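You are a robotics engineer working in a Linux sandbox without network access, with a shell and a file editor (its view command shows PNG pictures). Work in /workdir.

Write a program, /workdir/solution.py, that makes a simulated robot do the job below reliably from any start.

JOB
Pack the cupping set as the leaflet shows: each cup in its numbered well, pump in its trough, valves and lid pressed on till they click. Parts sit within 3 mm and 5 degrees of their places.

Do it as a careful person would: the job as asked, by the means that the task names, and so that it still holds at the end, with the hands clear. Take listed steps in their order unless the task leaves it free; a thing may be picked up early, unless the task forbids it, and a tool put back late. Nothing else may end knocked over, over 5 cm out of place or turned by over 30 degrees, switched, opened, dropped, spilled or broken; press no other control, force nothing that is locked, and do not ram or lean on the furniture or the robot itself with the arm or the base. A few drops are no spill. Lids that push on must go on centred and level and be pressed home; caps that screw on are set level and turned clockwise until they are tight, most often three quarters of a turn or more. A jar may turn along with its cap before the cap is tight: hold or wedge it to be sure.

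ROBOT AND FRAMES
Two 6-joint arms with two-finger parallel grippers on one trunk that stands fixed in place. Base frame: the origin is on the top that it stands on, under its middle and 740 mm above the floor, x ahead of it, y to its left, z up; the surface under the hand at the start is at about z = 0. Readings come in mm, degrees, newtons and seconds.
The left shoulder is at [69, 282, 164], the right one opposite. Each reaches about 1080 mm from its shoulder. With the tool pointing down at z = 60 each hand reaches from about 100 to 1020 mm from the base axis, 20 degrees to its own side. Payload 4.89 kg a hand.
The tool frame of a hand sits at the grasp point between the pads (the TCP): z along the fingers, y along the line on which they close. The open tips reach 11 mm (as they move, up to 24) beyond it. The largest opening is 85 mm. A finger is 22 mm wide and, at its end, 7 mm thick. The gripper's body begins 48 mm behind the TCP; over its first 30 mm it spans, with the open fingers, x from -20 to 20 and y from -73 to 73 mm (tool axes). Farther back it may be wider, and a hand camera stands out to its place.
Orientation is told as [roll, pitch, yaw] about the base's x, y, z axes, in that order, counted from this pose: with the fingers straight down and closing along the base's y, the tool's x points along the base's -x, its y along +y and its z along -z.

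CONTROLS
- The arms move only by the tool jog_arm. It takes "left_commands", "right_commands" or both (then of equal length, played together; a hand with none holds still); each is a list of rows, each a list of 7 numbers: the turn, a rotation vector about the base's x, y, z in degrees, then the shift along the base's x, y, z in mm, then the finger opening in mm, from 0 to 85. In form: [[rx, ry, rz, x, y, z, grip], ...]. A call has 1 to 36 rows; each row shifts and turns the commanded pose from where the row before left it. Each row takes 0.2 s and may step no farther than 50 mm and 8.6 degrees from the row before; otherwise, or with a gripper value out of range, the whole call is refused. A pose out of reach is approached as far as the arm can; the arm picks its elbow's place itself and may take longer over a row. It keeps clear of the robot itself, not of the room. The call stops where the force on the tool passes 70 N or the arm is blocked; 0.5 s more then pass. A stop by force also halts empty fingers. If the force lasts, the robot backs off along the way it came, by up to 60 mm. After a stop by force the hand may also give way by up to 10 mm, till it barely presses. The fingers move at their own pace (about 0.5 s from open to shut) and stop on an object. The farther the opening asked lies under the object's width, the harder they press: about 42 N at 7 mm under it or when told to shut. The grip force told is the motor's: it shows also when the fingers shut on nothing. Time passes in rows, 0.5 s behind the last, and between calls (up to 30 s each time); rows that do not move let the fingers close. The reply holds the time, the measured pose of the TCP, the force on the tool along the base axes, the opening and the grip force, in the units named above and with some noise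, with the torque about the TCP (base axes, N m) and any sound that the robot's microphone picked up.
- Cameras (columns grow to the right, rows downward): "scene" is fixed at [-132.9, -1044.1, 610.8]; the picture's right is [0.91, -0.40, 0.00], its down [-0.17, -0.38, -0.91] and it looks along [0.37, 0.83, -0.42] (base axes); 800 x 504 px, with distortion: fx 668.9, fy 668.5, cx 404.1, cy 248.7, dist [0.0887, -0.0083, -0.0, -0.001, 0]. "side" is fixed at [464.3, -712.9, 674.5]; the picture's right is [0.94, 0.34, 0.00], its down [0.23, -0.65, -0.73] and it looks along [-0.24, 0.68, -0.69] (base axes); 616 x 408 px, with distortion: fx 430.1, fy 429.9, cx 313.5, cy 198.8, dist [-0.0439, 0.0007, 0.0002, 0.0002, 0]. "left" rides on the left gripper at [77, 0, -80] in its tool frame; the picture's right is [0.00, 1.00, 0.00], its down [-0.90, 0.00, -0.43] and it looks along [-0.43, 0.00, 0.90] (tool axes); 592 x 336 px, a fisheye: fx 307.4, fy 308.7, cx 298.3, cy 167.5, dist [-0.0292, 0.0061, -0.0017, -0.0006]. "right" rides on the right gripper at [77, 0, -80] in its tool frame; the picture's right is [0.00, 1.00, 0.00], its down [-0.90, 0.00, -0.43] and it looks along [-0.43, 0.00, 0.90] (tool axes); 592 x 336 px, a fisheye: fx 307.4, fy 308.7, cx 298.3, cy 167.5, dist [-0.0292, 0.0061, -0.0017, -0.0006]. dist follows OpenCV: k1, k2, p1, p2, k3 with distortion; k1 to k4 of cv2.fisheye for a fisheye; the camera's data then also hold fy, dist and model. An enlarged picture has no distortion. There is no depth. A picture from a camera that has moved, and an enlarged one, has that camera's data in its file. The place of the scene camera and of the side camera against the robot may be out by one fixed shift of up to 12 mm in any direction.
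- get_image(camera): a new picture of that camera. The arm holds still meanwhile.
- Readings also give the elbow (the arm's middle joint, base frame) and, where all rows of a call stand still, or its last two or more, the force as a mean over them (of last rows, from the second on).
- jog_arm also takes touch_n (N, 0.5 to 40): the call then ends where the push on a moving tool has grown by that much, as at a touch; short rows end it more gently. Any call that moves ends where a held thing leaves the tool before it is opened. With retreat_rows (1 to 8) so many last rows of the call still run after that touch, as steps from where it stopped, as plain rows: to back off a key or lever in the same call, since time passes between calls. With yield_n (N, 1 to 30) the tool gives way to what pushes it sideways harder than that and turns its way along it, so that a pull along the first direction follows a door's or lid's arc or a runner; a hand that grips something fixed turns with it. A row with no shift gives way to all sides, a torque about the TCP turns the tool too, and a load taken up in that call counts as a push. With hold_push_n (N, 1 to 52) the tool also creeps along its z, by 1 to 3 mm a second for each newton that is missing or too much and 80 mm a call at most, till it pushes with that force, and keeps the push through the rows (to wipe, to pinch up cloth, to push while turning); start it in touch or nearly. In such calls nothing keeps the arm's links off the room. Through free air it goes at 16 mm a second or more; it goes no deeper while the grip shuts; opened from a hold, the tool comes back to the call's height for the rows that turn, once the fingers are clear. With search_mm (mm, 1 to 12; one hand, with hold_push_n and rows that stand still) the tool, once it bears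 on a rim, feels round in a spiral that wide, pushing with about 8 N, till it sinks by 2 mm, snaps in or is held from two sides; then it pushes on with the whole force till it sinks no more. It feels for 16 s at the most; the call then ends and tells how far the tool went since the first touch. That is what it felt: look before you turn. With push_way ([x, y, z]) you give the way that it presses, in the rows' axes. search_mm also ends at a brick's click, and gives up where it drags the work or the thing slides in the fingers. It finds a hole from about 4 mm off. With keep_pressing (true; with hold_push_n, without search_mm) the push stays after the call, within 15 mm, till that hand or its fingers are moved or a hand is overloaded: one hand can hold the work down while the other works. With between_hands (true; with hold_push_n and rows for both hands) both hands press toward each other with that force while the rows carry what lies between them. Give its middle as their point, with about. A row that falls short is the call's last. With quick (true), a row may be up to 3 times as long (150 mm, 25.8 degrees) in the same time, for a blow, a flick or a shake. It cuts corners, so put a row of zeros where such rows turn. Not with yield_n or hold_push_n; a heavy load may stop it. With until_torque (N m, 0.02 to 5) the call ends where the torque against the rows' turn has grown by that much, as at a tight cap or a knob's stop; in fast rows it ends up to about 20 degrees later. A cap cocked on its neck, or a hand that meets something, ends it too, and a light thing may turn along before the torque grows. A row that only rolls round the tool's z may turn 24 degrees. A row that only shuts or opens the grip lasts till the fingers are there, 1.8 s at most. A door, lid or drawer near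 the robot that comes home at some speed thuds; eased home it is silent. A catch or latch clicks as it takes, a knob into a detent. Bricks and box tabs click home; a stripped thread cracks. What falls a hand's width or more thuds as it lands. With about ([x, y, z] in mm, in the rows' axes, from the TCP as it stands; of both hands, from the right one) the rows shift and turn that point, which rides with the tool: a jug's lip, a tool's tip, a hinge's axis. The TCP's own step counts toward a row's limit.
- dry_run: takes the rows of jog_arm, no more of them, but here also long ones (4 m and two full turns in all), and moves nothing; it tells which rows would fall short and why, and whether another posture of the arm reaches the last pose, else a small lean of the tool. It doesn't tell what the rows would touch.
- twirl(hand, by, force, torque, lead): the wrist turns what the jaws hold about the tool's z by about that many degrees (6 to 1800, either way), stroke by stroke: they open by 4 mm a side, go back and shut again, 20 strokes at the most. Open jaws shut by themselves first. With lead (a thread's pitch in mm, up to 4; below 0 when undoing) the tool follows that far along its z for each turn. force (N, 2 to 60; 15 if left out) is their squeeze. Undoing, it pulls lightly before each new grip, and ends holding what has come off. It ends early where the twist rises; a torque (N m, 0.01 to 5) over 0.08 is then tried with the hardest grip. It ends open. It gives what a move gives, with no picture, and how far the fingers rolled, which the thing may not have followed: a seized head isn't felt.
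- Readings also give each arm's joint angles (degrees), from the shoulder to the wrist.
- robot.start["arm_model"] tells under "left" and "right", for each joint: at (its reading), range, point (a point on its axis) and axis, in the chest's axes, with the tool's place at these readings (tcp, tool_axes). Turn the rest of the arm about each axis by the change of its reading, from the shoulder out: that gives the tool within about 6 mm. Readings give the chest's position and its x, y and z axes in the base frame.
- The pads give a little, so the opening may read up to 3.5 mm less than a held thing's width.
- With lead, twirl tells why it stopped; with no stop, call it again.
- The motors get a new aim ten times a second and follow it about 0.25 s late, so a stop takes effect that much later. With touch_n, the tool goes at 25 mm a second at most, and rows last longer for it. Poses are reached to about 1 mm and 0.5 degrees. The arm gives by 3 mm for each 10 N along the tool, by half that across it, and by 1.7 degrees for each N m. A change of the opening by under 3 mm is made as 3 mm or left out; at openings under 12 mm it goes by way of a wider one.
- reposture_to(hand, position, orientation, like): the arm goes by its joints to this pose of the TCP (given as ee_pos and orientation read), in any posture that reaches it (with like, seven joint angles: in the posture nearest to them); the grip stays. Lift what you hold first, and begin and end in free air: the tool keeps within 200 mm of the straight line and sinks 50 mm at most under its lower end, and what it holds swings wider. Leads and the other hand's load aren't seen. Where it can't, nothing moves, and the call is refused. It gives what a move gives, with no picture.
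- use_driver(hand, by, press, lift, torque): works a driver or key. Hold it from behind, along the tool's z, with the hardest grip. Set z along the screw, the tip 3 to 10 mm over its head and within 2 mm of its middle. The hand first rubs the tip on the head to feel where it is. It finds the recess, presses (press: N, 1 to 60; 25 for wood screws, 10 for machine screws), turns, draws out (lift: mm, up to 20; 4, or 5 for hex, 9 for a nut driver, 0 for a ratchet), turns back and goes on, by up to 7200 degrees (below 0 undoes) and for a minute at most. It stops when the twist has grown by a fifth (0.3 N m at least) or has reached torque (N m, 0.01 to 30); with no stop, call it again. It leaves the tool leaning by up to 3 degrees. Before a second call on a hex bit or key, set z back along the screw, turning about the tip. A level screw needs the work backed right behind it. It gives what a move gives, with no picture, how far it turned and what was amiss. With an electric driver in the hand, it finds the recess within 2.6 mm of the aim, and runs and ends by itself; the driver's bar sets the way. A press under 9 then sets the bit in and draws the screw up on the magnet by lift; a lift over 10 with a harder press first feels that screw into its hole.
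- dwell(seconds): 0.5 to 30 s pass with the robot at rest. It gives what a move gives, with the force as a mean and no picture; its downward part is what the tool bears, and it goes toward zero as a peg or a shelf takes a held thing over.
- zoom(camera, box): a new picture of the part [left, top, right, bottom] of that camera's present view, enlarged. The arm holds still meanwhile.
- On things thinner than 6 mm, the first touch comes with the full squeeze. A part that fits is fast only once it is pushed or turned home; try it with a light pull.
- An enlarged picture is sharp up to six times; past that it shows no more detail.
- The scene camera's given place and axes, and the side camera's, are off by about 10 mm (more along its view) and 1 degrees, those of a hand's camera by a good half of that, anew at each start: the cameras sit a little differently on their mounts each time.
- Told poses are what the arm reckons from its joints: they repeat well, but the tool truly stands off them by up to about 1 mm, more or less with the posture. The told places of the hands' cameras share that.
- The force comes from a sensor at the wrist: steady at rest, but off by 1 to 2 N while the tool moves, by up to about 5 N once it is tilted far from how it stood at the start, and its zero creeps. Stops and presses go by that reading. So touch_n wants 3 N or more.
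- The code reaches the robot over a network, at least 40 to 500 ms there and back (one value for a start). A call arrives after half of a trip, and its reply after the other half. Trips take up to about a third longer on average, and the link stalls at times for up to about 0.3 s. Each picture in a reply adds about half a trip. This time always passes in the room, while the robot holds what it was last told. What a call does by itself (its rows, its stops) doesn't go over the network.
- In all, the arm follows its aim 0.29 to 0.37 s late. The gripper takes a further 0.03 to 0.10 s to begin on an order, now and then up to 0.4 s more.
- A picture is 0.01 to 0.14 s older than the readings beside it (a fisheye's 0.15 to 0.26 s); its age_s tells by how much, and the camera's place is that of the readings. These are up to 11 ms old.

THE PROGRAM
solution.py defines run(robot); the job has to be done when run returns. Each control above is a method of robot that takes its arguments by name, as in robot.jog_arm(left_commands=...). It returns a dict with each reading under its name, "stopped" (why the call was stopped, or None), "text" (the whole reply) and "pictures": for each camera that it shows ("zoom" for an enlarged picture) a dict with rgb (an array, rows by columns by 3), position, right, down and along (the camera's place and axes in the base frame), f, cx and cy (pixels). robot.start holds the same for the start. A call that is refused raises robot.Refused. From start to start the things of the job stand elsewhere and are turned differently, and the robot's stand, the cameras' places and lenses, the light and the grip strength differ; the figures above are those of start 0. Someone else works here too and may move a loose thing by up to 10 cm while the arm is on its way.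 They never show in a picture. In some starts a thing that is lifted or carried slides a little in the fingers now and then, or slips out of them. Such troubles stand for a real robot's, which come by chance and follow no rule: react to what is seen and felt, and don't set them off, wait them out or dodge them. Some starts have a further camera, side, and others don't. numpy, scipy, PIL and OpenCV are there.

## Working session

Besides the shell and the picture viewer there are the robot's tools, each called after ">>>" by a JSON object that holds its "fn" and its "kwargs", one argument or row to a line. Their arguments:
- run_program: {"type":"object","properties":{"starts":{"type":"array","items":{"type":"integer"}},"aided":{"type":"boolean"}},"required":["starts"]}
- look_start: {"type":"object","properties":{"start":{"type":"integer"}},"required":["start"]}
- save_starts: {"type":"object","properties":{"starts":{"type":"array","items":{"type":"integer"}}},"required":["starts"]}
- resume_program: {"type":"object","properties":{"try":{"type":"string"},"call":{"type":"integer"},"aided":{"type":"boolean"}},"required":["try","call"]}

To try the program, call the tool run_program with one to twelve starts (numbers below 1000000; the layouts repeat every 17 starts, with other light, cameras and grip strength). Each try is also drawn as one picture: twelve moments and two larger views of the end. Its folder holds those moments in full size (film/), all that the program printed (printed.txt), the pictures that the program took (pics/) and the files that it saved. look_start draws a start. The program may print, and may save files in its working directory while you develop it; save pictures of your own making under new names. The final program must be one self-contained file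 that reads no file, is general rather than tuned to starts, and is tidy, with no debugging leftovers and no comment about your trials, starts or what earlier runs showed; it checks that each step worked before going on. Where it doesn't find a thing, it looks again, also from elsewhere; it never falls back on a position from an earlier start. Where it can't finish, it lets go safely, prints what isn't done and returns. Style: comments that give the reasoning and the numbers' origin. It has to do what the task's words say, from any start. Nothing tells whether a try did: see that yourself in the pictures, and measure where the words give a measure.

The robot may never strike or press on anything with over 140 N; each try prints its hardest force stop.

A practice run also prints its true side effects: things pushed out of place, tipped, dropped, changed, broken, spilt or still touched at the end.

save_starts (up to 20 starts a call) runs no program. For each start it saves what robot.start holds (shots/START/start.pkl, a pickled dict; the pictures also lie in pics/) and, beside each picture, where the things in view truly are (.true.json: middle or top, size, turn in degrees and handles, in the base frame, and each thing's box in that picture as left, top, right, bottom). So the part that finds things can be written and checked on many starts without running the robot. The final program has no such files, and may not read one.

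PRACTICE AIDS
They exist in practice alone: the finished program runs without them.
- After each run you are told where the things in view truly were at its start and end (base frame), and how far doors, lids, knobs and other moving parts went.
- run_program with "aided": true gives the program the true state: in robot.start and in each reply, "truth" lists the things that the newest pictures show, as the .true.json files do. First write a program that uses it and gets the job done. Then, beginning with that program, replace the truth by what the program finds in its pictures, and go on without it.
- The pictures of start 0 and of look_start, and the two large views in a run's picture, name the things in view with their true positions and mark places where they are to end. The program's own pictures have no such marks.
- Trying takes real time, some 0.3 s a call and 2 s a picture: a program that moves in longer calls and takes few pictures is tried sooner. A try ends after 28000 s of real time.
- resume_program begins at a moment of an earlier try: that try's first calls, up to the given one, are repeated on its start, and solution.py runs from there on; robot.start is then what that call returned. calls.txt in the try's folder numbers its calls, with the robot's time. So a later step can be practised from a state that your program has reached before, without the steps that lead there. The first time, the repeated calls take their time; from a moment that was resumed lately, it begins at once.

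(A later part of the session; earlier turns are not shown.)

```bash
cd /workdir; ls -R runs/002_start10; cat runs/002_start10/calls.txt; cut -c1-900 runs/002_start10/printed.txt | head -120
```

```text
runs/002_start10:
calls.txt
film
film.png
pics
printed.txt
solution.py

runs/002_start10/film:
00_0s.png
01_0s.png
02_0s.png
03_6s.png
04_6s.png
05_6s.png
06_6s.png
07_6s.png
08_6s.png
09_8s.png
10_8s.png
11_8s.png

runs/002_start10/pics:
000_left.json
000_left.png
000_right.json
000_right.png
000_scene.json
000_scene.png
000_side.json
000_side.png
001_zoom.json
001_zoom.png
002_zoom.json
002_zoom.png
003_zoom.json
003_zoom.png
004_zoom.json
004_zoom.png
005_zoom.json
005_zoom.png
006_zoom.json
006_zoom.png
007_zoom.json
007_zoom.png
010_left.json
010_left.png
011_zoom.json
011_zoom.png
012_zoom.json
012_zoom.png
1 0.3 s zoom
2 0.9 s zoom
3 1.5 s zoom
4 2.1 s zoom
5 2.6 s zoom
6 3.2 s zoom
7 3.8 s zoom
8 6.1 s jog_arm
9 6.5 s get_image
10 7.1 s zoom
11 7.7 s zoom
12 8.2 s dry_run
{'stopped': <class 'NoneType'>, 'text': <class 'str'>, 'clock': <class 'float'>, 'left_ee_pos': <class 'list'>, 'left_orientation': <class 'list'>, 'left_force': <class 'list'>, 'left_wrist_torque': <class 'list'>, 'left_opening': <class 'float'>, 'left_grip_force': <class 'float'>, 'left_joint angles': <class 'list'>, 'left_elbow': <class 'list'>, 'right_ee_pos': <class 'list'>, 'right_orientation': <class 'list'>, 'right_force': <class 'list'>, 'right_wrist_torque': <class 'list'>, 'right_opening': <class 'float'>, 'right_grip_force': <class 'float'>, 'right_joint angles': <class 'list'>, 'right_elbow': <class 'list'>, 'chest position': <class 'list'>, 'chest axes': <class 'list'>, 'head pan, tilt': <class 'list'>, 'truth': <class 'list'>, 'pictures': <class 'dict'>, 'arm_model': <class 'dict'>}
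[{'name': 'cupping case', 'centre': [309.0, -52.0, 17.0], 'size': [260.0, 160.0, 34.0], 'yaw': 21.0, 'tilt': 0, 'foot_top_z': [0.0, 34.0]}, {'name': 'largest suction cup', 'centre': [424.0, -471.0, 36.0], 'size': [58.0, 56.0, 64.0], 'yaw': -94.0, 'tilt': 0, 'foot_top_z': [4.0, 68.0]}, {'name': 'large suction cup', 'centre': [434.0, -311.0, 36.0], 'size': [52.0, 50.0, 64.0], 'yaw': -94.0, 'tilt': 0, 'foot_top_z': [4.0, 68.0]}, {'name': 'middle suction cup', 'centre': [341.0, -430.0, 36.0], 'size': [46.0, 44.0, 64.0], 'yaw': -94.0, 'tilt': 0, 'foot_top_z': [4.0, 68.0]}, {'name': 'small suction cup', 'centre': [434.0, -391.0, 36.0], 'size': [40.0, 38.0, 64.0], 'yaw': -94.0, 'tilt': 0, 'foot_top_z': [4.0, 68.0]}, {'name': 'smallest suction cup', 'centre': [353.0, -331.0, 36.0], 'size': [34.0, 32.0, 64.0], 'yaw': -94.0, 'tilt': 0, 'foot_top_z': [4.0, 68.0]}, {'name': 'hand suction pump', 'cen
3.13 times; it has an f, cx and cy of its own
{'position': array([-79.8,  -2.4, 824.1]), 'right': array([-0.0302, -0.9995,  0.    ]), 'down': array([-0.8656,  0.0262, -0.5   ]), 'along': array([ 0.4998, -0.0151, -0.866 ]), 'f': 1270.9, 'cx': 381.6, 'cy': 610.2, 'age_s': 0.037, 'rgb': (506, 800, 3)}
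clock: 6.1
left_ee_pos: [335.2, 166.4, 333.8]
left_orientation: [0.0, -0.2, 0.1]
left_force: [0.6, 0.3, 0.2]
left_wrist_torque: [-0.04, 0.08, 0.0]
left_opening: 85.3
left_grip_force: 0.0
left_joint angles: [21.7, -19.7, 0.0, 108.0, 88.5, 90.1, 21.8]
left_elbow: [-75.3, 466.1, 564.0]
right_ee_pos: [355.5, -856.6, 254.3]
right_orientation: [0.0, 0.0, 0.1]
right_force: [-0.1, 0.2, 0.1]
right_wrist_torque: [-0.02, -0.02, 0.0]
right_opening: 85.3
right_grip_force: 0.0
right_joint angles: [-70.6, 3.9, 0.0, 99.6, 103.5, 90.0, -70.7]
right_elbow: [75.9, -445.0, 588.1]
left joints allow a turn about the tool's z of: [190.0, -150.0]
chest position: [0.1, -0.1, 164.1]
chest axes: [[1.0, 0.0001, 0.0], [-0.0001, 1.0, 0.0], [0.0, 0.0, 1.0]]
head pan, tilt: [-1.7, 60.0]
dict_keys(['stopped', 'text', 'clock', 'left_ee_pos', 'left_orientation', 'left_force', 'left_wrist_torque', 'left_opening', 'left_grip_force', 'left_joint angles', 'left_elbow', 'right_ee_pos', 'right_orientation', 'right_force', 'right_wrist_torque', 'right_opening', 'right_grip_force', 'right_joint angles', 'right_elbow', "left joints allow a turn about the tool's z of", 'chest position', 'chest axes', 'head pan, tilt', 'truth', 'pictures']) dict_keys([])
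taken
dict_keys(['stopped', 'text', 'taken', 'truth', 'pictures']) dict_keys(['left'])
2.69 times; it has an f, cx and cy of its own
{'position': array([258.4, 166.5, 414.4]), 'right': array([-0.0015,  1.    , -0.    ]), 'down': array([0.903 , 0.0014, 0.4297]), 'along': array([ 4.297e-01,  6.000e-04, -9.030e-01]), 'f': 825.6, 'cx': 290.4, 'cy': 350.9, 'age_s': 0.248, 'rgb': (592, 592, 3)}
0.45 times; it has an f, cx and cy of its own
{'position': array([258.4, 166.5, 414.4]), 'right': array([-1.4e-03,  1.0e+00,  1.0e-04]), 'down': array([0.9029, 0.0013, 0.4297]), 'along': array([ 4.297e-01,  6.000e-04, -9.029e-01]), 'f': 138.0, 'cx': 295.8, 'cy': 295.8, 'age_s': 0.231, 'rgb': (592, 592, 3)}
{'stopped': None, 'text': 'every row is in reach', 'every row is in reach': '', 'truth': [{'name': 'cupping case', 'centre': [309.0, -52.0, 17.0], 'size': [260.0, 160.0, 34.0], 'yaw': 21.0, 'tilt': 0, 'foot_top_z': [0.0, 34.0]}, {'name': 'largest suction cup', 'centre': [424.0, -471.0, 36.0], 'size': [58.0, 56.0, 64.0], 'yaw': -94.0, 'tilt': 0, 'foot_top_z': [4.0, 68.0]}, {'name': 'large suction cup', 'centre': [434.0, -311.0, 36.0], 'size': [52.0, 50.0, 64.0], 'yaw': -94.0, 'tilt': 0, 'foot_top_z': [4.0, 68.0]}, {'name': 'middle suction cup', 'centre': [341.0, -430.0, 36.0], 'size': [46.0, 44.0, 64.0], 'yaw': -94.0, 'tilt': 0, 'foot_top_z': [4.0, 68.0]}, {'name': 'small suction cup', 'centre': [434.0, -391.0, 36.0], 'size': [40.0, 38.0, 64.0], 'yaw': -94.0, 'tilt': 0, 'foot_top_z': [4.0, 68.0]}, {'name': 'smallest suction cup', 'centre': [353.0, -331.0, 36.0], 'size': [34.0, 32.0, 64.0]
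['Refused', '__class__', '__delattr__', '__dict__', '__dir__', '__doc__', '__eq__', '__firstlineno__', '__format__', '__ge__', '__getattr__', '__getattribute__', '__getstate__', '__gt__', '__hash__', '__init__', '__init_subclass__', '__le__', '__lt__', '__module__', '__ne__', '__new__', '__reduce__', '__reduce_ex__', '__repr__', '__setattr__', '__sizeof__', '__static_attributes__', '__str__', '__subclasshook__', '__weakref__', '_answer', '_n', 'start']
```

```bash
cd /workdir; cat > mont.py <<'EOF'
import sys,cv2,numpy as np
def mont(files,out,cols=2,w=None):
    ims=[cv2.imread(f) if isinstance(f,str) else f for f in files]
    if w: ims=[cv2.resize(i,(w,int(i.shape[0]*w/i.shape[1])),interpolation=cv2.INTER_AREA if w<i.shape[1] else cv2.INTER_CUBIC) for i in ims]
    H=max(i.shape[0] for i in ims);W=max(i.shape[1] for i in ims)
    rows=-(-len(ims)//cols)
    M=np.zeros((rows*H,cols*W,3),np.uint8)
    for k,i in enumerate(ims):
        r,c=divmod(k,cols);M[r*H:r*H+i.shape[0],c*W:c*W+i.shape[1]]=i
        if isinstance(files[k],str): cv2.putText(M,files[k].split('/')[-1][:-4],(c*W+4,r*H+14),0,.45,(0,255,0),1)
    cv2.imwrite(out,M)
if __name__=='__main__':
    mont(sys.argv[4:],sys.argv[1],int(sys.argv[2]),int(sys.argv[3]) or None)
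EOF
P=runs/002_start10/pics; python3 mont.py view/a.png 2 0 $P/00[2-7]_zoom.png; python3 mont.py view/b.png 3 0 $P/01*.png
```

```text
(no output)
```

View /workdir/view/a.png

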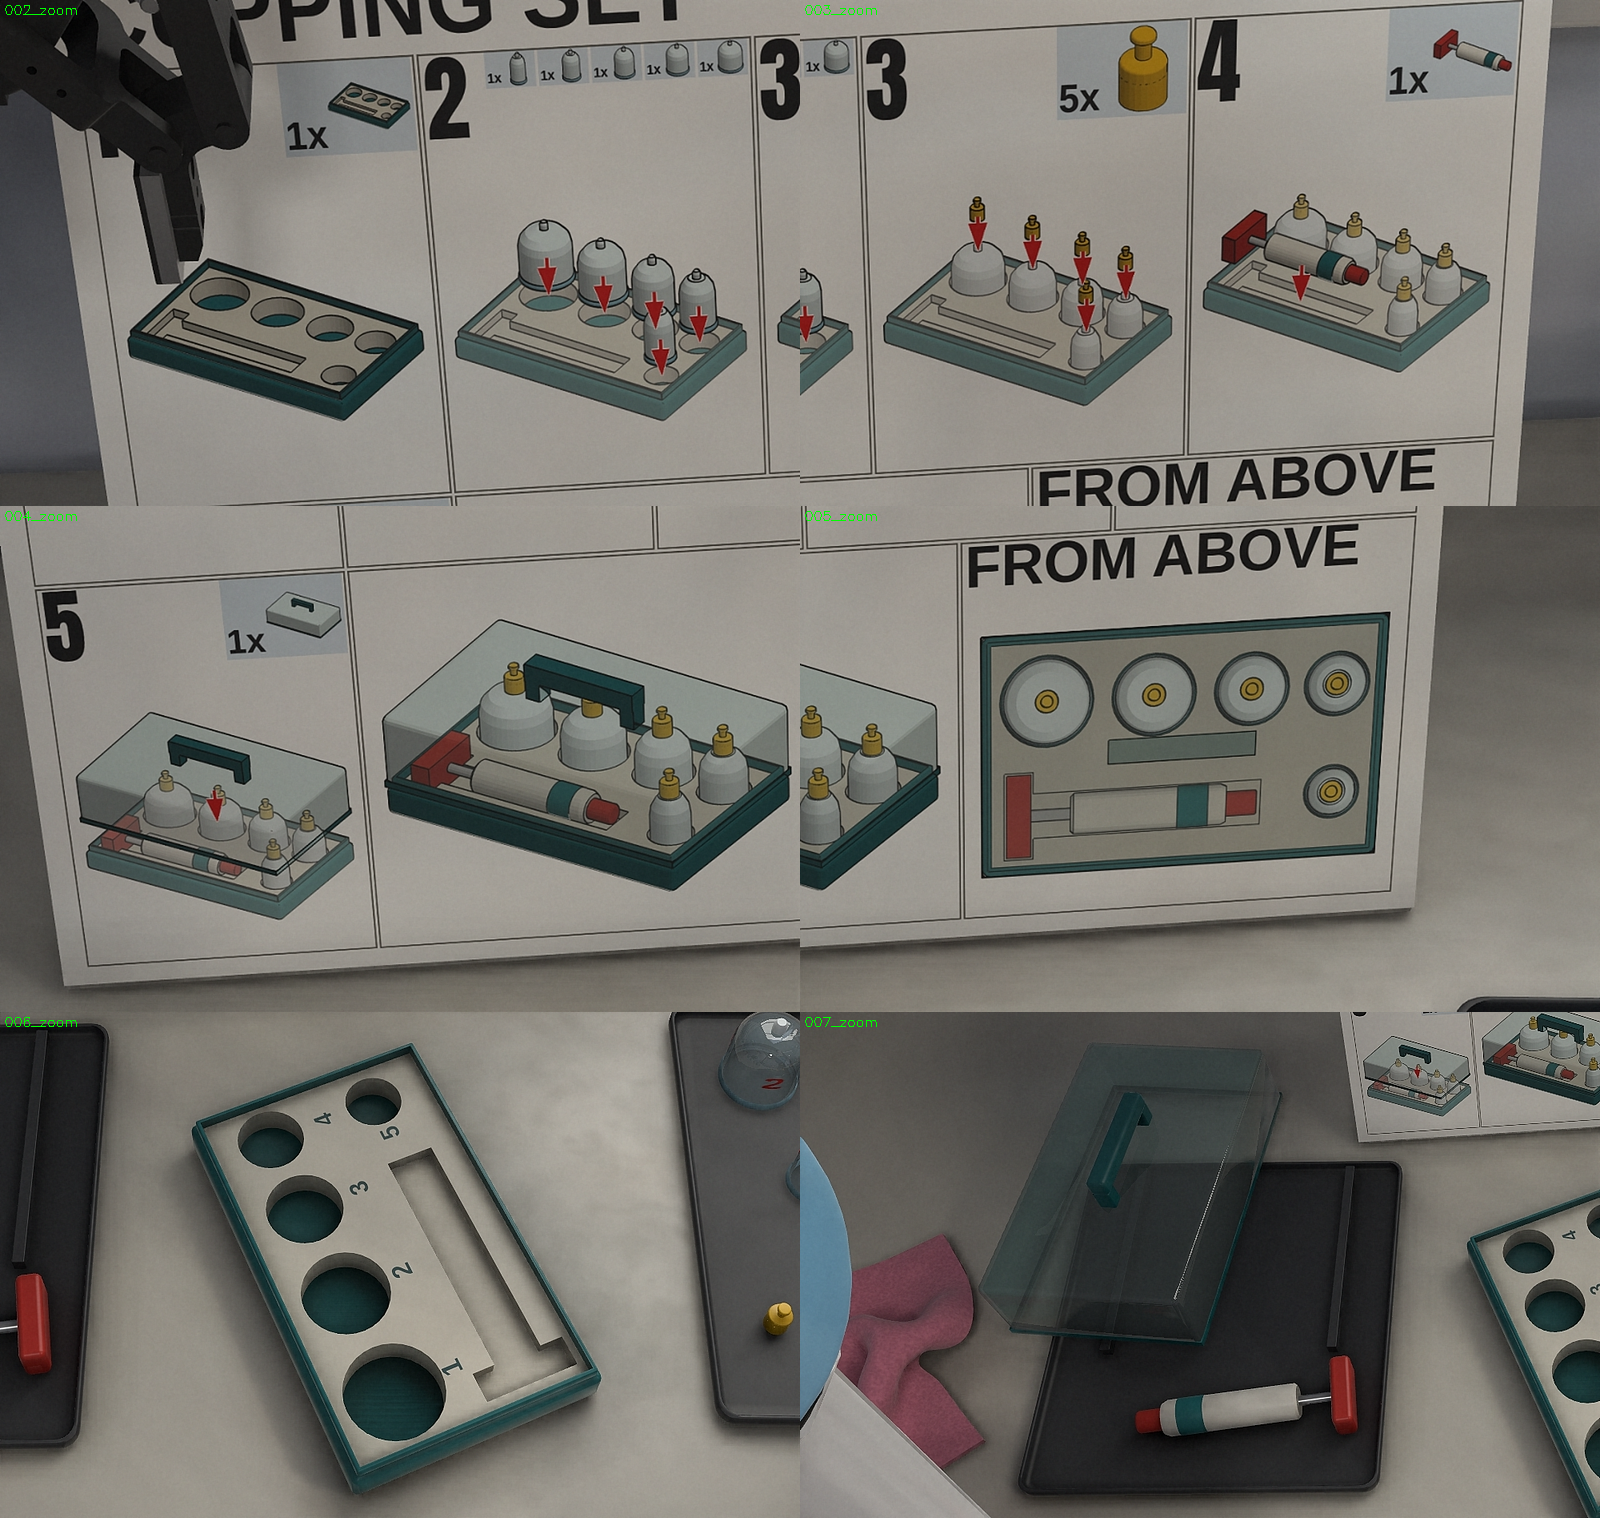

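View /workdir/view/b.png

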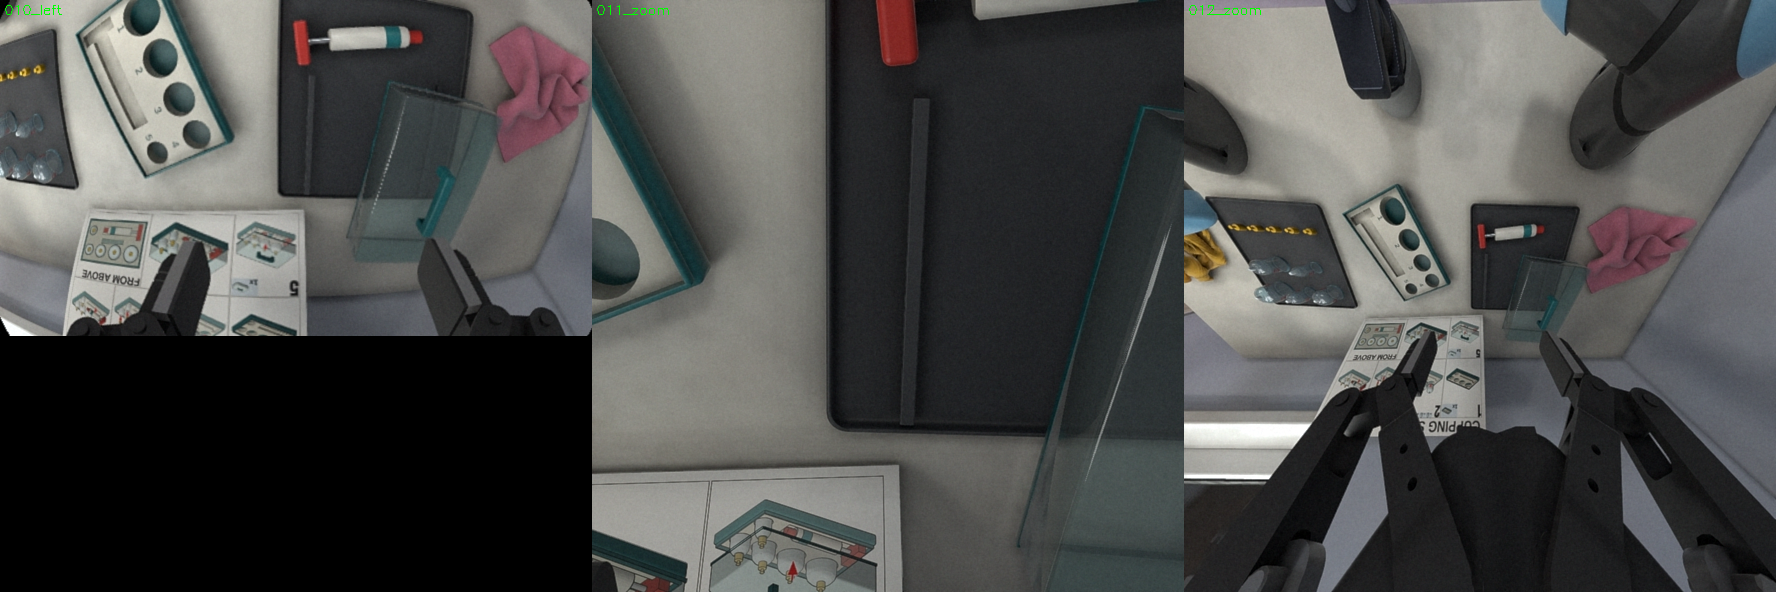

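```bash
cd /workdir; mkdir -p dev; cat > dev/lib0.py <<'EOF'
import numpy as np, pickle, cv2, math
from scipy.spatial.transform import Rotation as Rot
DOWN=np.diag([-1.,1.,-1.])
def Rz(d): return Rot.from_euler('z',d,degrees=True).as_matrix()
def ori(yaw,pitch=0,roll=0): return Rot.from_euler('xyz',[roll,pitch,yaw],degrees=True).as_matrix()@DOWN
LOG=[]
class Hand:
    def __init__(s,robot,name):
        s.robot,s.name=robot,name; s.read(robot.start); s.p,s.R=s.mp.copy(),s.mR.copy(); s.grip=85. if s.open>80 else s.open
    def read(s,r):
        n=s.name; s.r=r
        s.mp=np.array(r[n+'_ee_pos']); o=r[n+'_orientation']; s.mR=ori(o[2],o[1],o[0])
        s.f=np.array(r[n+'_force']); s.open=r[n+'_opening']; s.gf=r[n+'_grip_force']; s.q=r[n+'_joint angles']; s.tq=np.array(r[n+'_wrist_torque'])
    def jog(s,rows,**k):
        r=s.robot.jog_arm(**{s.name+'_commands':[[float(v) for v in x] for x in rows]},**k); s.read(r); return r
    def rows(s,p,R=None,grip=None,step=45,turn=8):
        R=s.R if R is None else R; grip=s.grip if grip is None else grip
        d=np.array(p,float)-s.p; w=Rot.from_matrix(R@s.R.T).as_rotvec(degrees=True)
        n=max(1,int(np.ceil(max(np.linalg.norm(d)/step,np.linalg.norm(w)/turn))))
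        s.p,s.R,s.grip=np.array(p,float),R,grip
        return [[*(w/n),*(d/n),grip]]*n
    def go(s,p,R=None,grip=None,step=45,still=1,**k):
        rows=s.rows(p,R,grip,step)+[[0]*6+[s.grip]]*still
        for i in range(0,len(rows),36): r=s.jog(rows[i:i+36],**k)
        if r['stopped']: print('STOPPED',r['stopped'])
        return r
    def show(s,tag=''):
        print(tag,s.name,'t',s.r['clock'],'err',np.round(s.mp-s.p,1),'p',s.mp,'o',s.r[s.name+'_orientation'],'f',s.f,'tq',s.tq,'open',s.open,s.gf,'q',s.q, {k:v for k,v in s.r.items() if 'sound' in k or 'hear' in k})
    def log(s,r,key,tag):
        p=r['pictures'][key]; LOG.append(dict(tag=tag,hand=s.name,mp=s.mp,mR=s.mR,q=s.q,open=s.open,pic=p,truth=r.get('truth'))); return p
    def image(s,tag=''): return s.log(s.robot.get_image(camera=s.name),s.name,tag)
    def zoom(s,box,tag=''): return s.log(s.robot.zoom(camera=s.name,box=[int(b) for b in box]),'zoom',tag)
    def zoom_at(s,P,half,tag=''):
        c=s.mp+s.mR@[77,0,-80]; a=np.radians(25.45)
        C=s.mR@np.array([[0,1,0],[-np.cos(a),0,-np.sin(a)],[-np.sin(a),0,np.cos(a)]]).T
        v=C.T@(np.array(P)-c); r=np.hypot(v[0],v[1]); th=np.arctan2(r,v[2]); u=np.array([298.3,167.5])+307.4*th*(1-.0292*th*th)*v[:2]/r
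        h=307.4*half/np.linalg.norm(v)
        box=[u[0]-h,u[1]-h,u[0]+h,u[1]+h]
        try: return s.zoom(box,tag)
        except s.robot.Refused as e: print('refused',box,e)
    def view(s,P,dist,yaw,pitch=0,roll=0,grip=None):
        R=ori(yaw,pitch,roll); a=np.radians(25.45-8)
        al=R@[-np.sin(a),0,np.cos(a)]
        return s.go(np.array(P)-al*dist-R@[77,0,-80],R,grip)
def save(): pickle.dump(LOG,open('log.pkl','wb'))
def thing(r,name): return [t for t in r['truth'] if t['name']==name]
EOF
cat > dev/e1.py <<'EOF'
def run(robot):
    L,R=Hand(robot,'left'),Hand(robot,'right')
    T={t['name']:t for t in robot.start['truth']}
    L.go([400,400,380],still=0); L.show(); L.read(robot.dwell(seconds=1)); L.show()
    L.go(L.p); L.show(); L.go(L.p); L.show()
    R.go([330,-250,380]); R.show(); R.image('over')
    c=np.array(T['cupping case']['centre'])+[0,0,10]
    for yaw,pitch,roll,d in [(0,0,0,330),(60,0,0,330),(-50,0,0,330),(30,20,0,300),(100,-10,0,300)]:
        R.view(c,d,yaw,pitch,roll); R.show('case'); R.zoom_at(c,150,'case')
    R.go([330,-250,300],ori(0))
    for n in ['largest suction cup','smallest suction cup','yellow valve']:
        c=np.array(T[n]['centre'])
        R.view(c,220,0); R.show(n); R.zoom_at(c,45 if 'cup' in n else 25,n)
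    c=np.array(T['large suction cup']['centre'])
    R.view(c,250,-20,-35); R.show(n); R.zoom_at(c,45,'large side')
    R.go([300,-450,350],ori(0))
    L.go([330,330,380]); L.image('over')
    c=np.array(T['hand suction pump']['centre'])
    L.view(c,260,0); L.show(); L.zoom_at(c,100,'pump')
    L.view(c,260,-60); L.show(); L.zoom_at(c,100,'pump')
    c=np.array(T['cupping case lid']['centre'])
    L.view(c,350,0); L.show(); L.zoom_at(c,170,'lid')
    L.view(c,350,-60); L.show(); L.zoom_at(c,170,'lid')
    L.view(c+[0,0,40],220,0); L.show(); L.zoom_at(c+[0,0,40],70,'lid')
    c=np.array(T['cupping case']['centre'])+[0,0,10]
    for yaw,pitch,roll,d in [(0,0,0,330),(-60,0,0,330),(50,0,0,330),(-30,20,0,300),(-100,-10,0,300)]:
        L.view(c,d,yaw,pitch,roll); L.show('case'); L.zoom_at(c,150,'case')
    save()
EOF
cat dev/lib0.py dev/e1.py > solution.py
```

```text
(no output)
```

>>> {"fn": "run_program", "kwargs": {
  "starts": [0],
  "aided": true
}}

```text
start 0: the program ran to its end; ended at 84 s after 48 calls; force stops 0; side effects: none; picture: runs/003_start0/film.png
truly, at the start (base frame, mm): cupping case middle [282.0, 50.0, 17.0], turned -27.0 degrees; largest suction cup middle [387.0, -381.0, 36.0], turned -107.0 degrees; large suction cup middle [433.0, -228.0, 36.0], turned -107.0 degrees; middle suction cup middle [316.0, -323.0, 36.0], turned -107.0 degrees; small suction cup middle [415.0, -306.0, 36.0], turned -107.0 degrees; smallest suction cup middle [349.0, -229.0, 36.0], turned -107.0 degrees; hand suction pump middle [273.0, 325.0, 18.0], turned 73.0 degrees; yellow valve middle [264.0, -165.0, 15.0], turned 73.0 degrees; yellow valve middle [251.0, -209.0, 15.0], turned 73.0 degrees; yellow valve middle [238.0, -253.0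, 15.0], turned 73.0 degrees; yellow valve middle [225.0, -297.0, 15.0], turned 73.0 degrees; yellow valve middle [211.0, -341.0, 15.0], turned 73.0 degrees; cupping case lid middle [421.0, 365.0, 62.0], turned -92.0 degrees; cupping set leaflet middle [635.0, 40.0, 133.0], turned -90.0 degrees; black cupping tray middle [319.0, -277.0, 6.0], turned -107.0 degrees; black pump tray middle [367.0, 366.0, 7.0], turned -92.0 degrees
truly, at the end (base frame, mm): cupping case middle [282.0, 50.0, 17.0], turned -27.0 degrees; largest suction cup middle [387.0, -381.0, 36.0], turned -107.0 degrees; large suction cup middle [433.0, -228.0, 36.0], turned -107.0 degrees; middle suction cup middle [316.0, -323.0, 36.0], turned -107.0 degrees; small suction cup middle [415.0, -306.0, 36.0], turned -107.0 degrees; smallest suction cup middle [349.0, -229.0, 36.0], turned -107.0 degrees; hand suction pump middle [273.0, 325.0, 18.0], turned 73.0 degrees; yellow valve middle [264.0, -165.0, 15.0], turned 73.0 degrees; yellow valve middle [251.0, -209.0, 15.0], turned 73.0 degrees; yellow valve middle [238.0, -253.0, 15.0], turned 73.0 degrees; yellow valve middle [225.0, -297.0, 15.0], turned 73.0 degrees; yellow valve middle [211.0, -341.0, 15.0], turned 73.0 degrees; cupping case lid middle [421.0, 365.0, 62.0], turned -92.0 degrees; yellow t-shirt middle [293.0, -571.0, 32.0], its own corners (two of the hem, then the upper outer ends) [[214.0, -575.0, 1.0], [286.0, -567.0, 1.0], [342.0, -669.0, 1.0], [238.0, -494.0, 1.0]], the middle of its top edge [377.0, -594.0, 5.0], 20% lying open; black pump tray middle [367.0, 366.0, 7.0], turned -92.0 degrees; cupping set leaflet middle [635.0, 40.0, 133.0], turned -90.0 degrees
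9, 88.6, 90.0, -14.2] {}
refused [np.float64(148.43969801570574), np.float64(-24.862669418850658), np.float64(447.36306996222663), np.float64(274.06070252767023)] -24 is not a number from 0 to 336
 left t 61.1 err [ 0.1 -0.1 -0.6] p [407.1 389.1 315.3] o [0.0, 0.2, -60.0] f [ 0.3 -0.3  0.2] tq [ 0.03  0.02 -0.01] open 85.2 0.1 q [-17.3, -23.5, 0.0, 113.0, 89.4, 90.2, -77.3] {}
refused [np.float64(148.7954672739996), np.float64(-24.080712332792757), np.float64(447.78293784044286), np.float64(274.9067582336505)] -24 is not a number from 0 to 336
 left t 64.3 err [-0.2  0.2 -0.7] p [431.8 365.2 231.2] o [0.0, -0.2, 0.0] f [-0.1  0.2  0.2] tq [ 0.    0.   -0.01] open 85.2 0.0 q [-12.6, -17.8, 0.0, 121.9, 104.3, 89.9, -12.6] {}
case left t 68.0 err [-0.6 -0.2 -0.8] p [259.4  49.8 261. ] o [0.2, 0.0, 0.0] f [-0.2  0.2  0.3] tq [-0.02 -0.02 -0.02] open 85.2 0.2 q [43.2, -11.5, 0.0, 112.8, 101.1, 90.2, 43.1] {}
refused [np.float64(157.7487010034013), np.float64(-14.573166240538342), np.float64(437.6971477019662), np.float64(265.3752804580265)] -14 is not a number from 0 to 336
case left t 71.2 err [-0.3  0.6 -0.8] p [270.7  69.6 261. ] o [-0.1, 0.1, -59.9] f [ 0.4 -0.2  0.1] tq [ 0.02  0.05 -0.02] open 85.2 0.0 q [39.8, -13.3, 0.0, 114.2, 100.7, 89.9, -20.2] {}
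refused [np.float64(158.69728272887755), np.float64(-14.138679134678128), np.float64(438.56663980237), np.float64(265.7306779388143)] -14 is not a number from 0 to 336
case left t 75.6 err [ 0.5 -0.3 -0.4] p [268.4  32.9 261.4] o [0.2, -0.1, 50.1] f [ 0.4  0.1 -0.4] tq [0.   0.09 0.01] open 85.2 0.0 q [44.0, -8.7, 0.0, 110.5, 101.7, 90.1, 94.2] {}
refused [np.float64(158.08968726718263), np.float64(-15.704128915646635), np.float64(437.98080706336987), np.float64(264.18699088054063)] -15 is not a number from 0 to 336
case left t 79.4 err [0.9 0.1 0.1] p [333.4  20.9 225.3] o [0.3, 20.0, -29.7] f [ 0.7  0.6 -1.3] tq [0.   0.17 0.06] open 85.2 0.1 q [38.1, 9.5, 0.0, 94.8, 84.4, 87.4, 7.9] {}
refused [np.float64(143.36649117010816), np.float64(-29.757548426768025), np.float64(450.6230982699809), np.float64(277.4990586731047)] -29 is not a number from 0 to 336
case left t 83.1 err [ 1.1  0.1 -0.1] p [291.5  97.9 227.7] o [0.1, -10.2, -99.8] f [ 0.  -0.5 -0.5] tq [ 0.05  0.02 -0.02] open 85.2 0.1 q [28.2, -18.5, 0.0, 124.3, 109.2, 80.4, -71.2] {}
refused [np.float64(142.9086829147601), np.float64(-29.614030639589686), np.float64(450.4671167045691), np.float64(277.9444031502193)] -29 is not a number from 0 to 336
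```

```bash
cd /workdir; head -30 runs/003_start0/printed.txt | cut -c1-250; ls runs/003_start0 runs/003_start0/pics; P=runs/003_start0/pics; python3 mont.py view/a.png 3 0 $(ls $P/*_zoom.png)
```

```text
 left t 2.4 err [-0.6  0.3 -0.3] p [399.4 400.3 379.7] o [0.1, -0.3, 0.0] f [ 0.4 -0.2 -0.1] tq [0.04 0.06 0.  ] open 85.2 0.0 q [-19.9, -24.2, 0.0, 104.0, 80.0, 90.0, -19.9] {}
 left t 4.4 err [-0.1  0.3 -0.2] p [399.9 400.3 379.8] o [0.1, 0.0, 0.0] f [0.4 0.  0. ] tq [0.02 0.06 0.  ] open 85.2 0.0 q [-19.8, -24.0, 0.0, 103.8, 79.8, 90.1, -19.7] {}
 left t 5.8 err [-0.1  0.3 -0.2] p [399.9 400.3 379.8] o [0.1, 0.0, 0.0] f [ 0.5 -0.1 -0.1] tq [0.03 0.07 0.  ] open 85.2 0.1 q [-19.8, -24.0, 0.0, 103.8, 79.8, 90.1, -19.7] {}
 left t 7.2 err [-0.1  0.3 -0.2] p [399.9 400.3 379.8] o [0.1, 0.0, 0.0] f [ 0.4 -0.2  0. ] tq [0.04 0.06 0.  ] open 85.2 0.0 q [-19.8, -24.0, 0.0, 103.8, 79.8, 90.1, -19.7] {}
 right t 9.8 err [-0.1  0.4  0.2] p [ 329.9 -249.6  380.2] o [0.0, -0.1, 0.0] f [ 0.1  0.  -0.4] tq [-0.01  0.01  0.01] open 85.2 0.0 q [7.4, -27.2, 0.0, 105.4, 78.3, 90.0, 7.5] {}
case right t 13.2 err [-0.4  0.6  0.1] p [259.6  50.6 261.9] o [-0.1, 0.0, 0.0] f [ 0.1 -0.5  0.1] tq [0.07 0.01 0.  ] open 85.2 0.1 q [51.8, 1.5, 0.0, 101.0, 102.4, 90.1, 51.9] {}
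refused [np.float64(158.48691608052985), np.float64(-14.665180970310502), np.float64(437.7583662756252), np.float64(264.6062692247848)] -14 is not a number from 0 to 336
case right t 16.5 err [0.4 0.2 0.2] p [271.4  31.2 262. ] o [-0.2, -0.2, 60.0] f [-0.1 -0.1 -0.2] tq [ 0.   -0.01  0.  ] open 85.2 0.1 q [49.4, -0.5, 0.0, 103.0, 102.8, 90.2, -10.6] {}
refused [np.float64(159.49928051216835), np.float64(-16.304429041402614), np.float64(439.0456859142194), np.float64(263.24197636064844)] -16 is not a number from 0 to 336
case right t 20.9 err [ 0.5  0.8 -0.3] p [268.4  67.6 261.5] o [0.1, 0.0, -50.1] f [ 0.1 -0.7  0. ] tq [ 0.1  -0.02 -0.01] open 85.2 0.0 q [52.2, 4.1, 0.0, 98.4, 102.5, 90.0, 102.3] {}
refused [np.float64(157.29795523934163), np.float64(-14.890499702373177), np.float64(436.9368685124389), np.float64(264.74841357072404)] -14 is not a number from 0 to 336
case right t 24.7 err [1.2 0.2 0.3] p [333.7  79.4 225.5] o [-0.1, 20.0, 29.8] f [-0.5 -0.2  0.1] tq [ 0.03 -0.03 -0.01] open 85.2 0.0 q [45.4, 20.5, 0.0, 80.7, 81.9, 84.8, 14.7] {}
refused [np.float64(145.34084377253626), np.float64(-30.053996177496543), np.float64(452.3723326836217), np.float64(276.97749273358886)] -30 is not a number from 0 to 336
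case right t 28.4 err [1.5 0.2 0.7] p [291.9   2.4 228.5] o [-0.2, -10.0, 99.9] f [ 0.2  0.5 -0.1] tq [-0.07  0.03  0.01] open 85.2 0.1 q [40.6, -5.5, 0.0, 114.8, 114.6, 81.5, -58.9] {}
refused [np.float64(147.26850096505908), np.float64(-29.07780389759391), np.float64(454.0293166501988), np.float64(277.68301178754575)] -29 is not a number from 0 to 336
largest suction cup right t 34.8 err [0.6 0.4 1.7] p [ 398.6 -380.6  167.6] o [-0.1, 0.1, 0.0] f [-0.4  0.2  0. ] tq [-0.03 -0.05  0.  ] open 85.2 0.2 q [-16.4, -20.2, 0.0, 133.2, 113.0, 90.1, -16.4] {}
smallest suction cup right t 37.4 err [0.4 0.6 1.7] p [ 360.4 -228.4  167.6] o [-0.2, 0.0, 0.0] f [-0.2 -0.7  0. ] tq [ 0.1  -0.03 -0.01] open 85.2 0.1 q [10.6, -17.5, 0.0, 131.5, 114.0, 90.2, 10.6] {}
yellow valve right t 39.9 err [8.4 6.4 2.8] p [ 230.4 -334.6  147.7] o [0.0, -0.2, 0.0] f [0.5 0.3 0.4] tq [-0.06  0.08 -0.01] open 85.2 0.0 q [-18.2, -57.4, 0.0, 147.9, 90.8, 89.9, -18.2] {}
yellow valve right t 42.9 err [8.5 6.5 2.8] p [ 357.6 -191.   169.8] o [0.1, -35.0, -20.2] f [0.3 0.3 0.4] tq [-0.04  0.04  0.01] open 85.2 0.0 q [34.4, -14.2, 0.0, 143.0, 151.0, 117.8, 49.0] {}
 left t 51.0 err [-0.3  0.1 -0.1] p [271.7 325.1 185.9] o [0.1, 0.0, 0.0] f [0.3 0.2 0.2] tq [-0.03  0.05  0.02] open 85.2 0.0 q [-11.0, -45.0, 0.0, 140.4, 95.4, 90.1, -11.0] {}
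 left t 54.4 err [ 0.9  0.4 -0.3] p [273.4 326.2 185.7] o [-0.1, 0.1, -59.9] f [ 0.2 -0.1 -0.1] tq [0.03 0.03 0.  ] open 85.2 0.0 q [-11.2, -44.7, 0.0, 140.3, 95.5, 90.1, -71.1] {}
 left t 57.9 err [ 0.6  0.5 -0.3] p [393.6 365.5 315.6] o [0.0, 0.1, -0.1] f [ 0.4  0.4 -0.3] tq [-0.05  0.06 -0.01] open 85.2 0.0 q [-14.1, -25.3, 0.0, 113.9, 88.6, 90.0, -14.2] {}
refused [np.float64(148.43969801570574), np.float64(-24.862669418850658), np.float64(447.36306996222663), np.float64(274.06070252767023)] -24 is not a number from 0 to 336
 left t 61.1 err [ 0.1 -0.1 -0.6] p [407.1 389.1 315.3] o [0.0, 0.2, -60.0] f [ 0.3 -0.3  0.2] tq [ 0.03  0.02 -0.01] open 85.2 0.1 q [-17.3, -23.5, 0.0, 113.0, 89.4, 90.2, -77.3] {}
refused [np.float64(148.7954672739996), np.float64(-24.080712332792757), np.float64(447.78293784044286), np.float64(274.9067582336505)] -24 is not a number from 0 to 336
 left t 64.3 err [-0.2  0.2 -0.7] p [431.8 365.2 231.2] o [0.0, -0.2, 0.0] f [-0.1  0.2  0.2] tq [ 0.    0.   -0.01] open 85.2 0.0 q [-12.6, -17.8, 0.0, 121.9, 104.3, 89.9, -12.6] {}
case left t 68.0 err [-0.6 -0.2 -0.8] p [259.4  49.8 261. ] o [0.2, 0.0, 0.0] f [-0.2  0.2  0.3] tq [-0.02 -0.02 -0.02] open 85.2 0.2 q [43.2, -11.5, 0.0, 112.8, 101.1, 90.2, 43.1] {}
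refused [np.float64(157.7487010034013), np.float64(-14.573166240538342), np.float64(437.6971477019662), np.float64(265.3752804580265)] -14 is not a number from 0 to 336
case left t 71.2 err [-0.3  0.6 -0.8] p [270.7  69.6 261. ] o [-0.1, 0.1, -59.9] f [ 0.4 -0.2  0.1] tq [ 0.02  0.05 -0.02] open 85.2 0.0 q [39.8, -13.3, 0.0, 114.2, 100.7, 89.9, -20.2] {}
refused [np.float64(158.69728272887755), np.float64(-14.138679134678128), np.float64(438.56663980237), np.float64(265.7306779388143)] -14 is not a number from 0 to 336
runs/003_start0:
calls.txt
film
film.png
log.pkl
pics
printed.txt
solution.py

runs/003_start0/pics:
000_left.json
000_left.png
000_right.json
000_right.png
000_scene.json
000_scene.png
000_side.json
000_side.png
007_right.json
007_right.png
019_zoom.json
019_zoom.png
021_zoom.json
021_zoom.png
024_zoom.json
024_zoom.png
026_zoom.json
026_zoom.png
030_left.json
030_left.png
032_zoom.json
032_zoom.png
035_zoom.json
035_zoom.png
041_zoom.json
041_zoom.png
```

View /workdir/view/a.png

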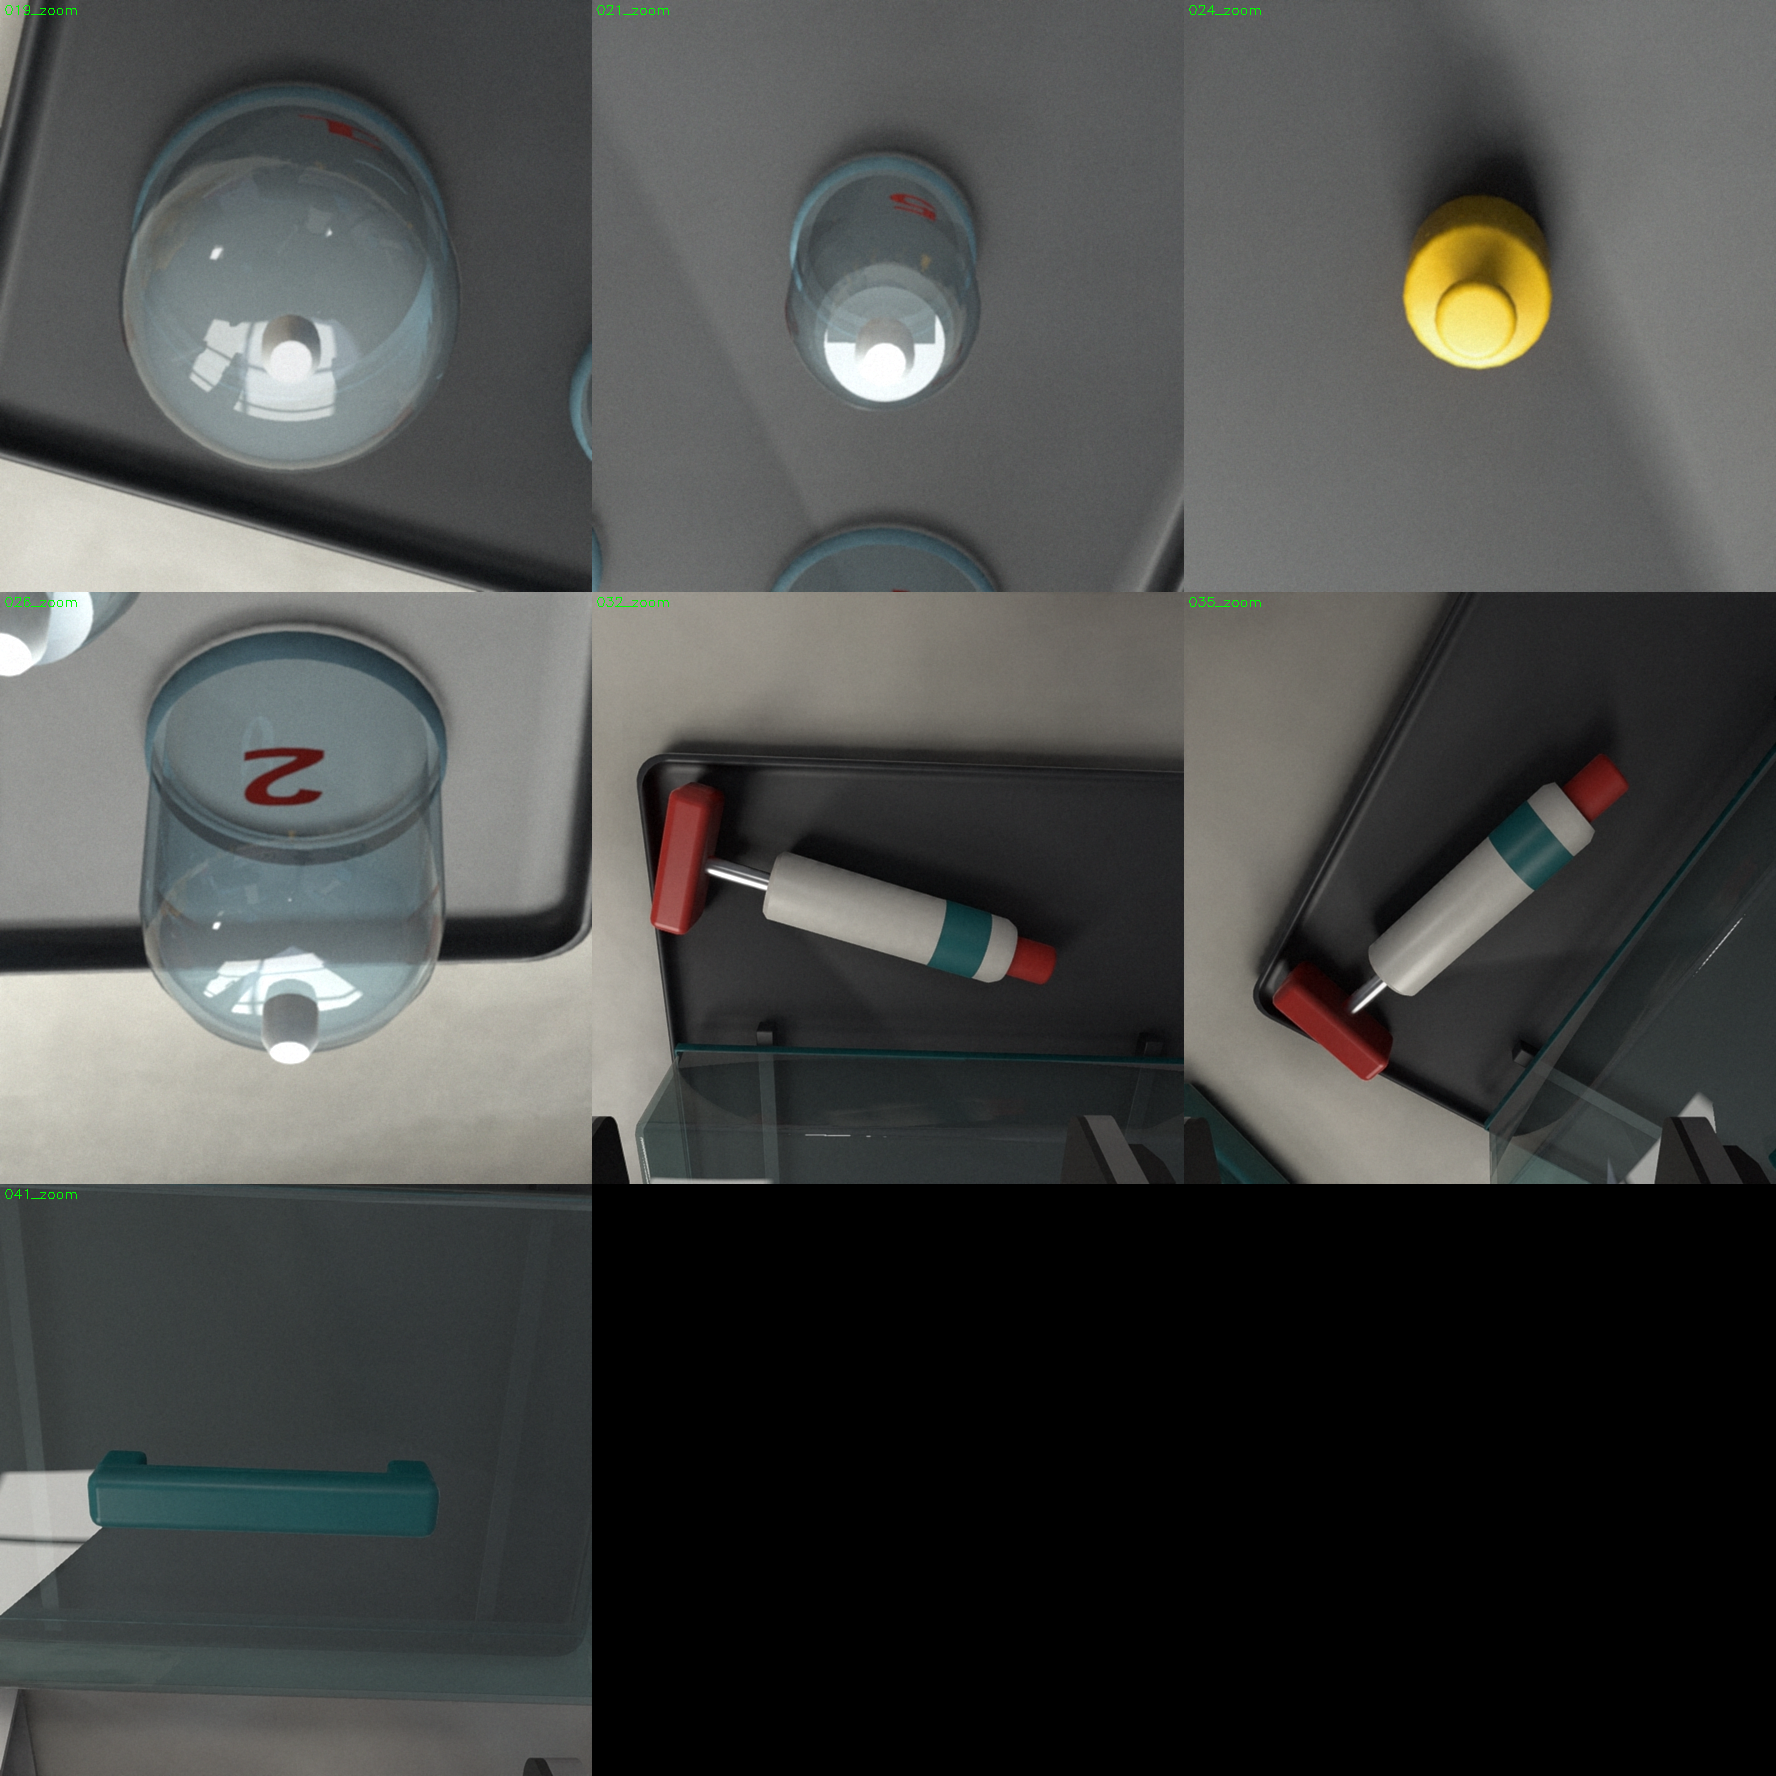

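```bash
cd /workdir; python3 - <<'EOF'
s=open('dev/lib0.py').read()
s=s.replace("box=[u[0]-h,u[1]-h,u[0]+h,u[1]+h]","hy=max(2,min(h,u[1],336-u[1])); hx=max(2,min(h,u[0],592-u[0])); box=[u[0]-hx,u[1]-hy,u[0]+hx,u[1]+hy]")
s=s.replace("    def show(s","""    def fine(s,p,R=None,grip=None):
        R=s.R if R is None else R
        s.go(p,R,grip,still=2)
        s.p,s.R=s.mp.copy(),s.mR.copy()
        return s.go(p,R,still=2)
    def show(s""")
s=s.replace("return s.go(np.array(P)-al*dist-R@[77,0,-80],R,grip)","return s.go(np.array(P)-al*dist-R@[77,0,-80],R,grip,still=3)")
open('dev/lib0.py','w').write(s)
EOF
cat > dev/e2.py <<'EOF'
def run(robot):
    L,R=Hand(robot,'left'),Hand(robot,'right')
    T={t['name']:t for t in robot.start['truth']}
    L.go([400,450,380],still=0)
    R.go([330,-250,380])
    c=np.array(T['cupping case']['centre'])+[0,0,10]
    for yaw,pitch,roll,d in [(0,0,0,330),(60,0,0,330),(-50,0,0,330),(30,20,0,300),(100,-10,0,300),(170,10,0,300),(60,-30,0,300)]:
        R.view(c,d,yaw,pitch,roll); R.show('case'); R.zoom_at(c,150,'case')
        R.read(robot.dwell(seconds=1)); R.show('  after')
    cy=Rz(T['cupping case']['yaw'])
    R.view(c+cy@[-120,-70,0],220,60,-30); R.zoom_at(c+cy@[-120,-70,0],35,'corner')
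    R.view(c+cy@[-90,-40,0],200,60,10); R.zoom_at(c+cy@[-90,-40,0],50,'trough')
    R.go([330,-250,300],ori(0))
    c=np.array(T['yellow valve']['centre'])+[52,176,0]
    R.view(c,260,120,-35); R.show(); R.zoom_at(c,20,'valve side')
    R.go([330,-250,300],ori(0))
    R.go([300,-450,350],ori(0))
    R.zoom([150,180,450,336],'fingers')
    R.go(R.p,grip=15,still=4);R.zoom([200,180,400,336],'fingers')
    R.go(R.p,grip=0,still=4);R.zoom([200,180,400,336],'fingers')
    L.go([330,330,380])
    c=np.array(T['cupping case lid']['centre'])
    L.view(c,350,0); L.show(); L.zoom_at(c,170,'lid')
    L.view(c,350,-60); L.show(); L.zoom_at(c,170,'lid')
    L.view(c,350,90,-20); L.show(); L.zoom_at(c,170,'lid')
    cl=Rz(T['cupping case lid']['yaw'])
    L.view(c+cl@[130,-80,-40],280,70,-30); L.show(); L.zoom_at(c+cl@[130,-80,-40],30,'lid corner')
    L.go([330,330,380],ori(0))
    c=np.array(T['cupping case']['centre'])+[0,0,10]
    for yaw,pitch,roll,d in [(0,0,0,330),(-60,0,0,330),(50,0,0,330),(-30,20,0,300),(-100,-10,0,300),(-170,10,0,300)]:
        L.view(c,d,yaw,pitch,roll); L.show('case'); L.zoom_at(c,150,'case')
    save()
EOF
cat dev/lib0.py dev/e2.py > solution.py
```

```text
(no output)
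```

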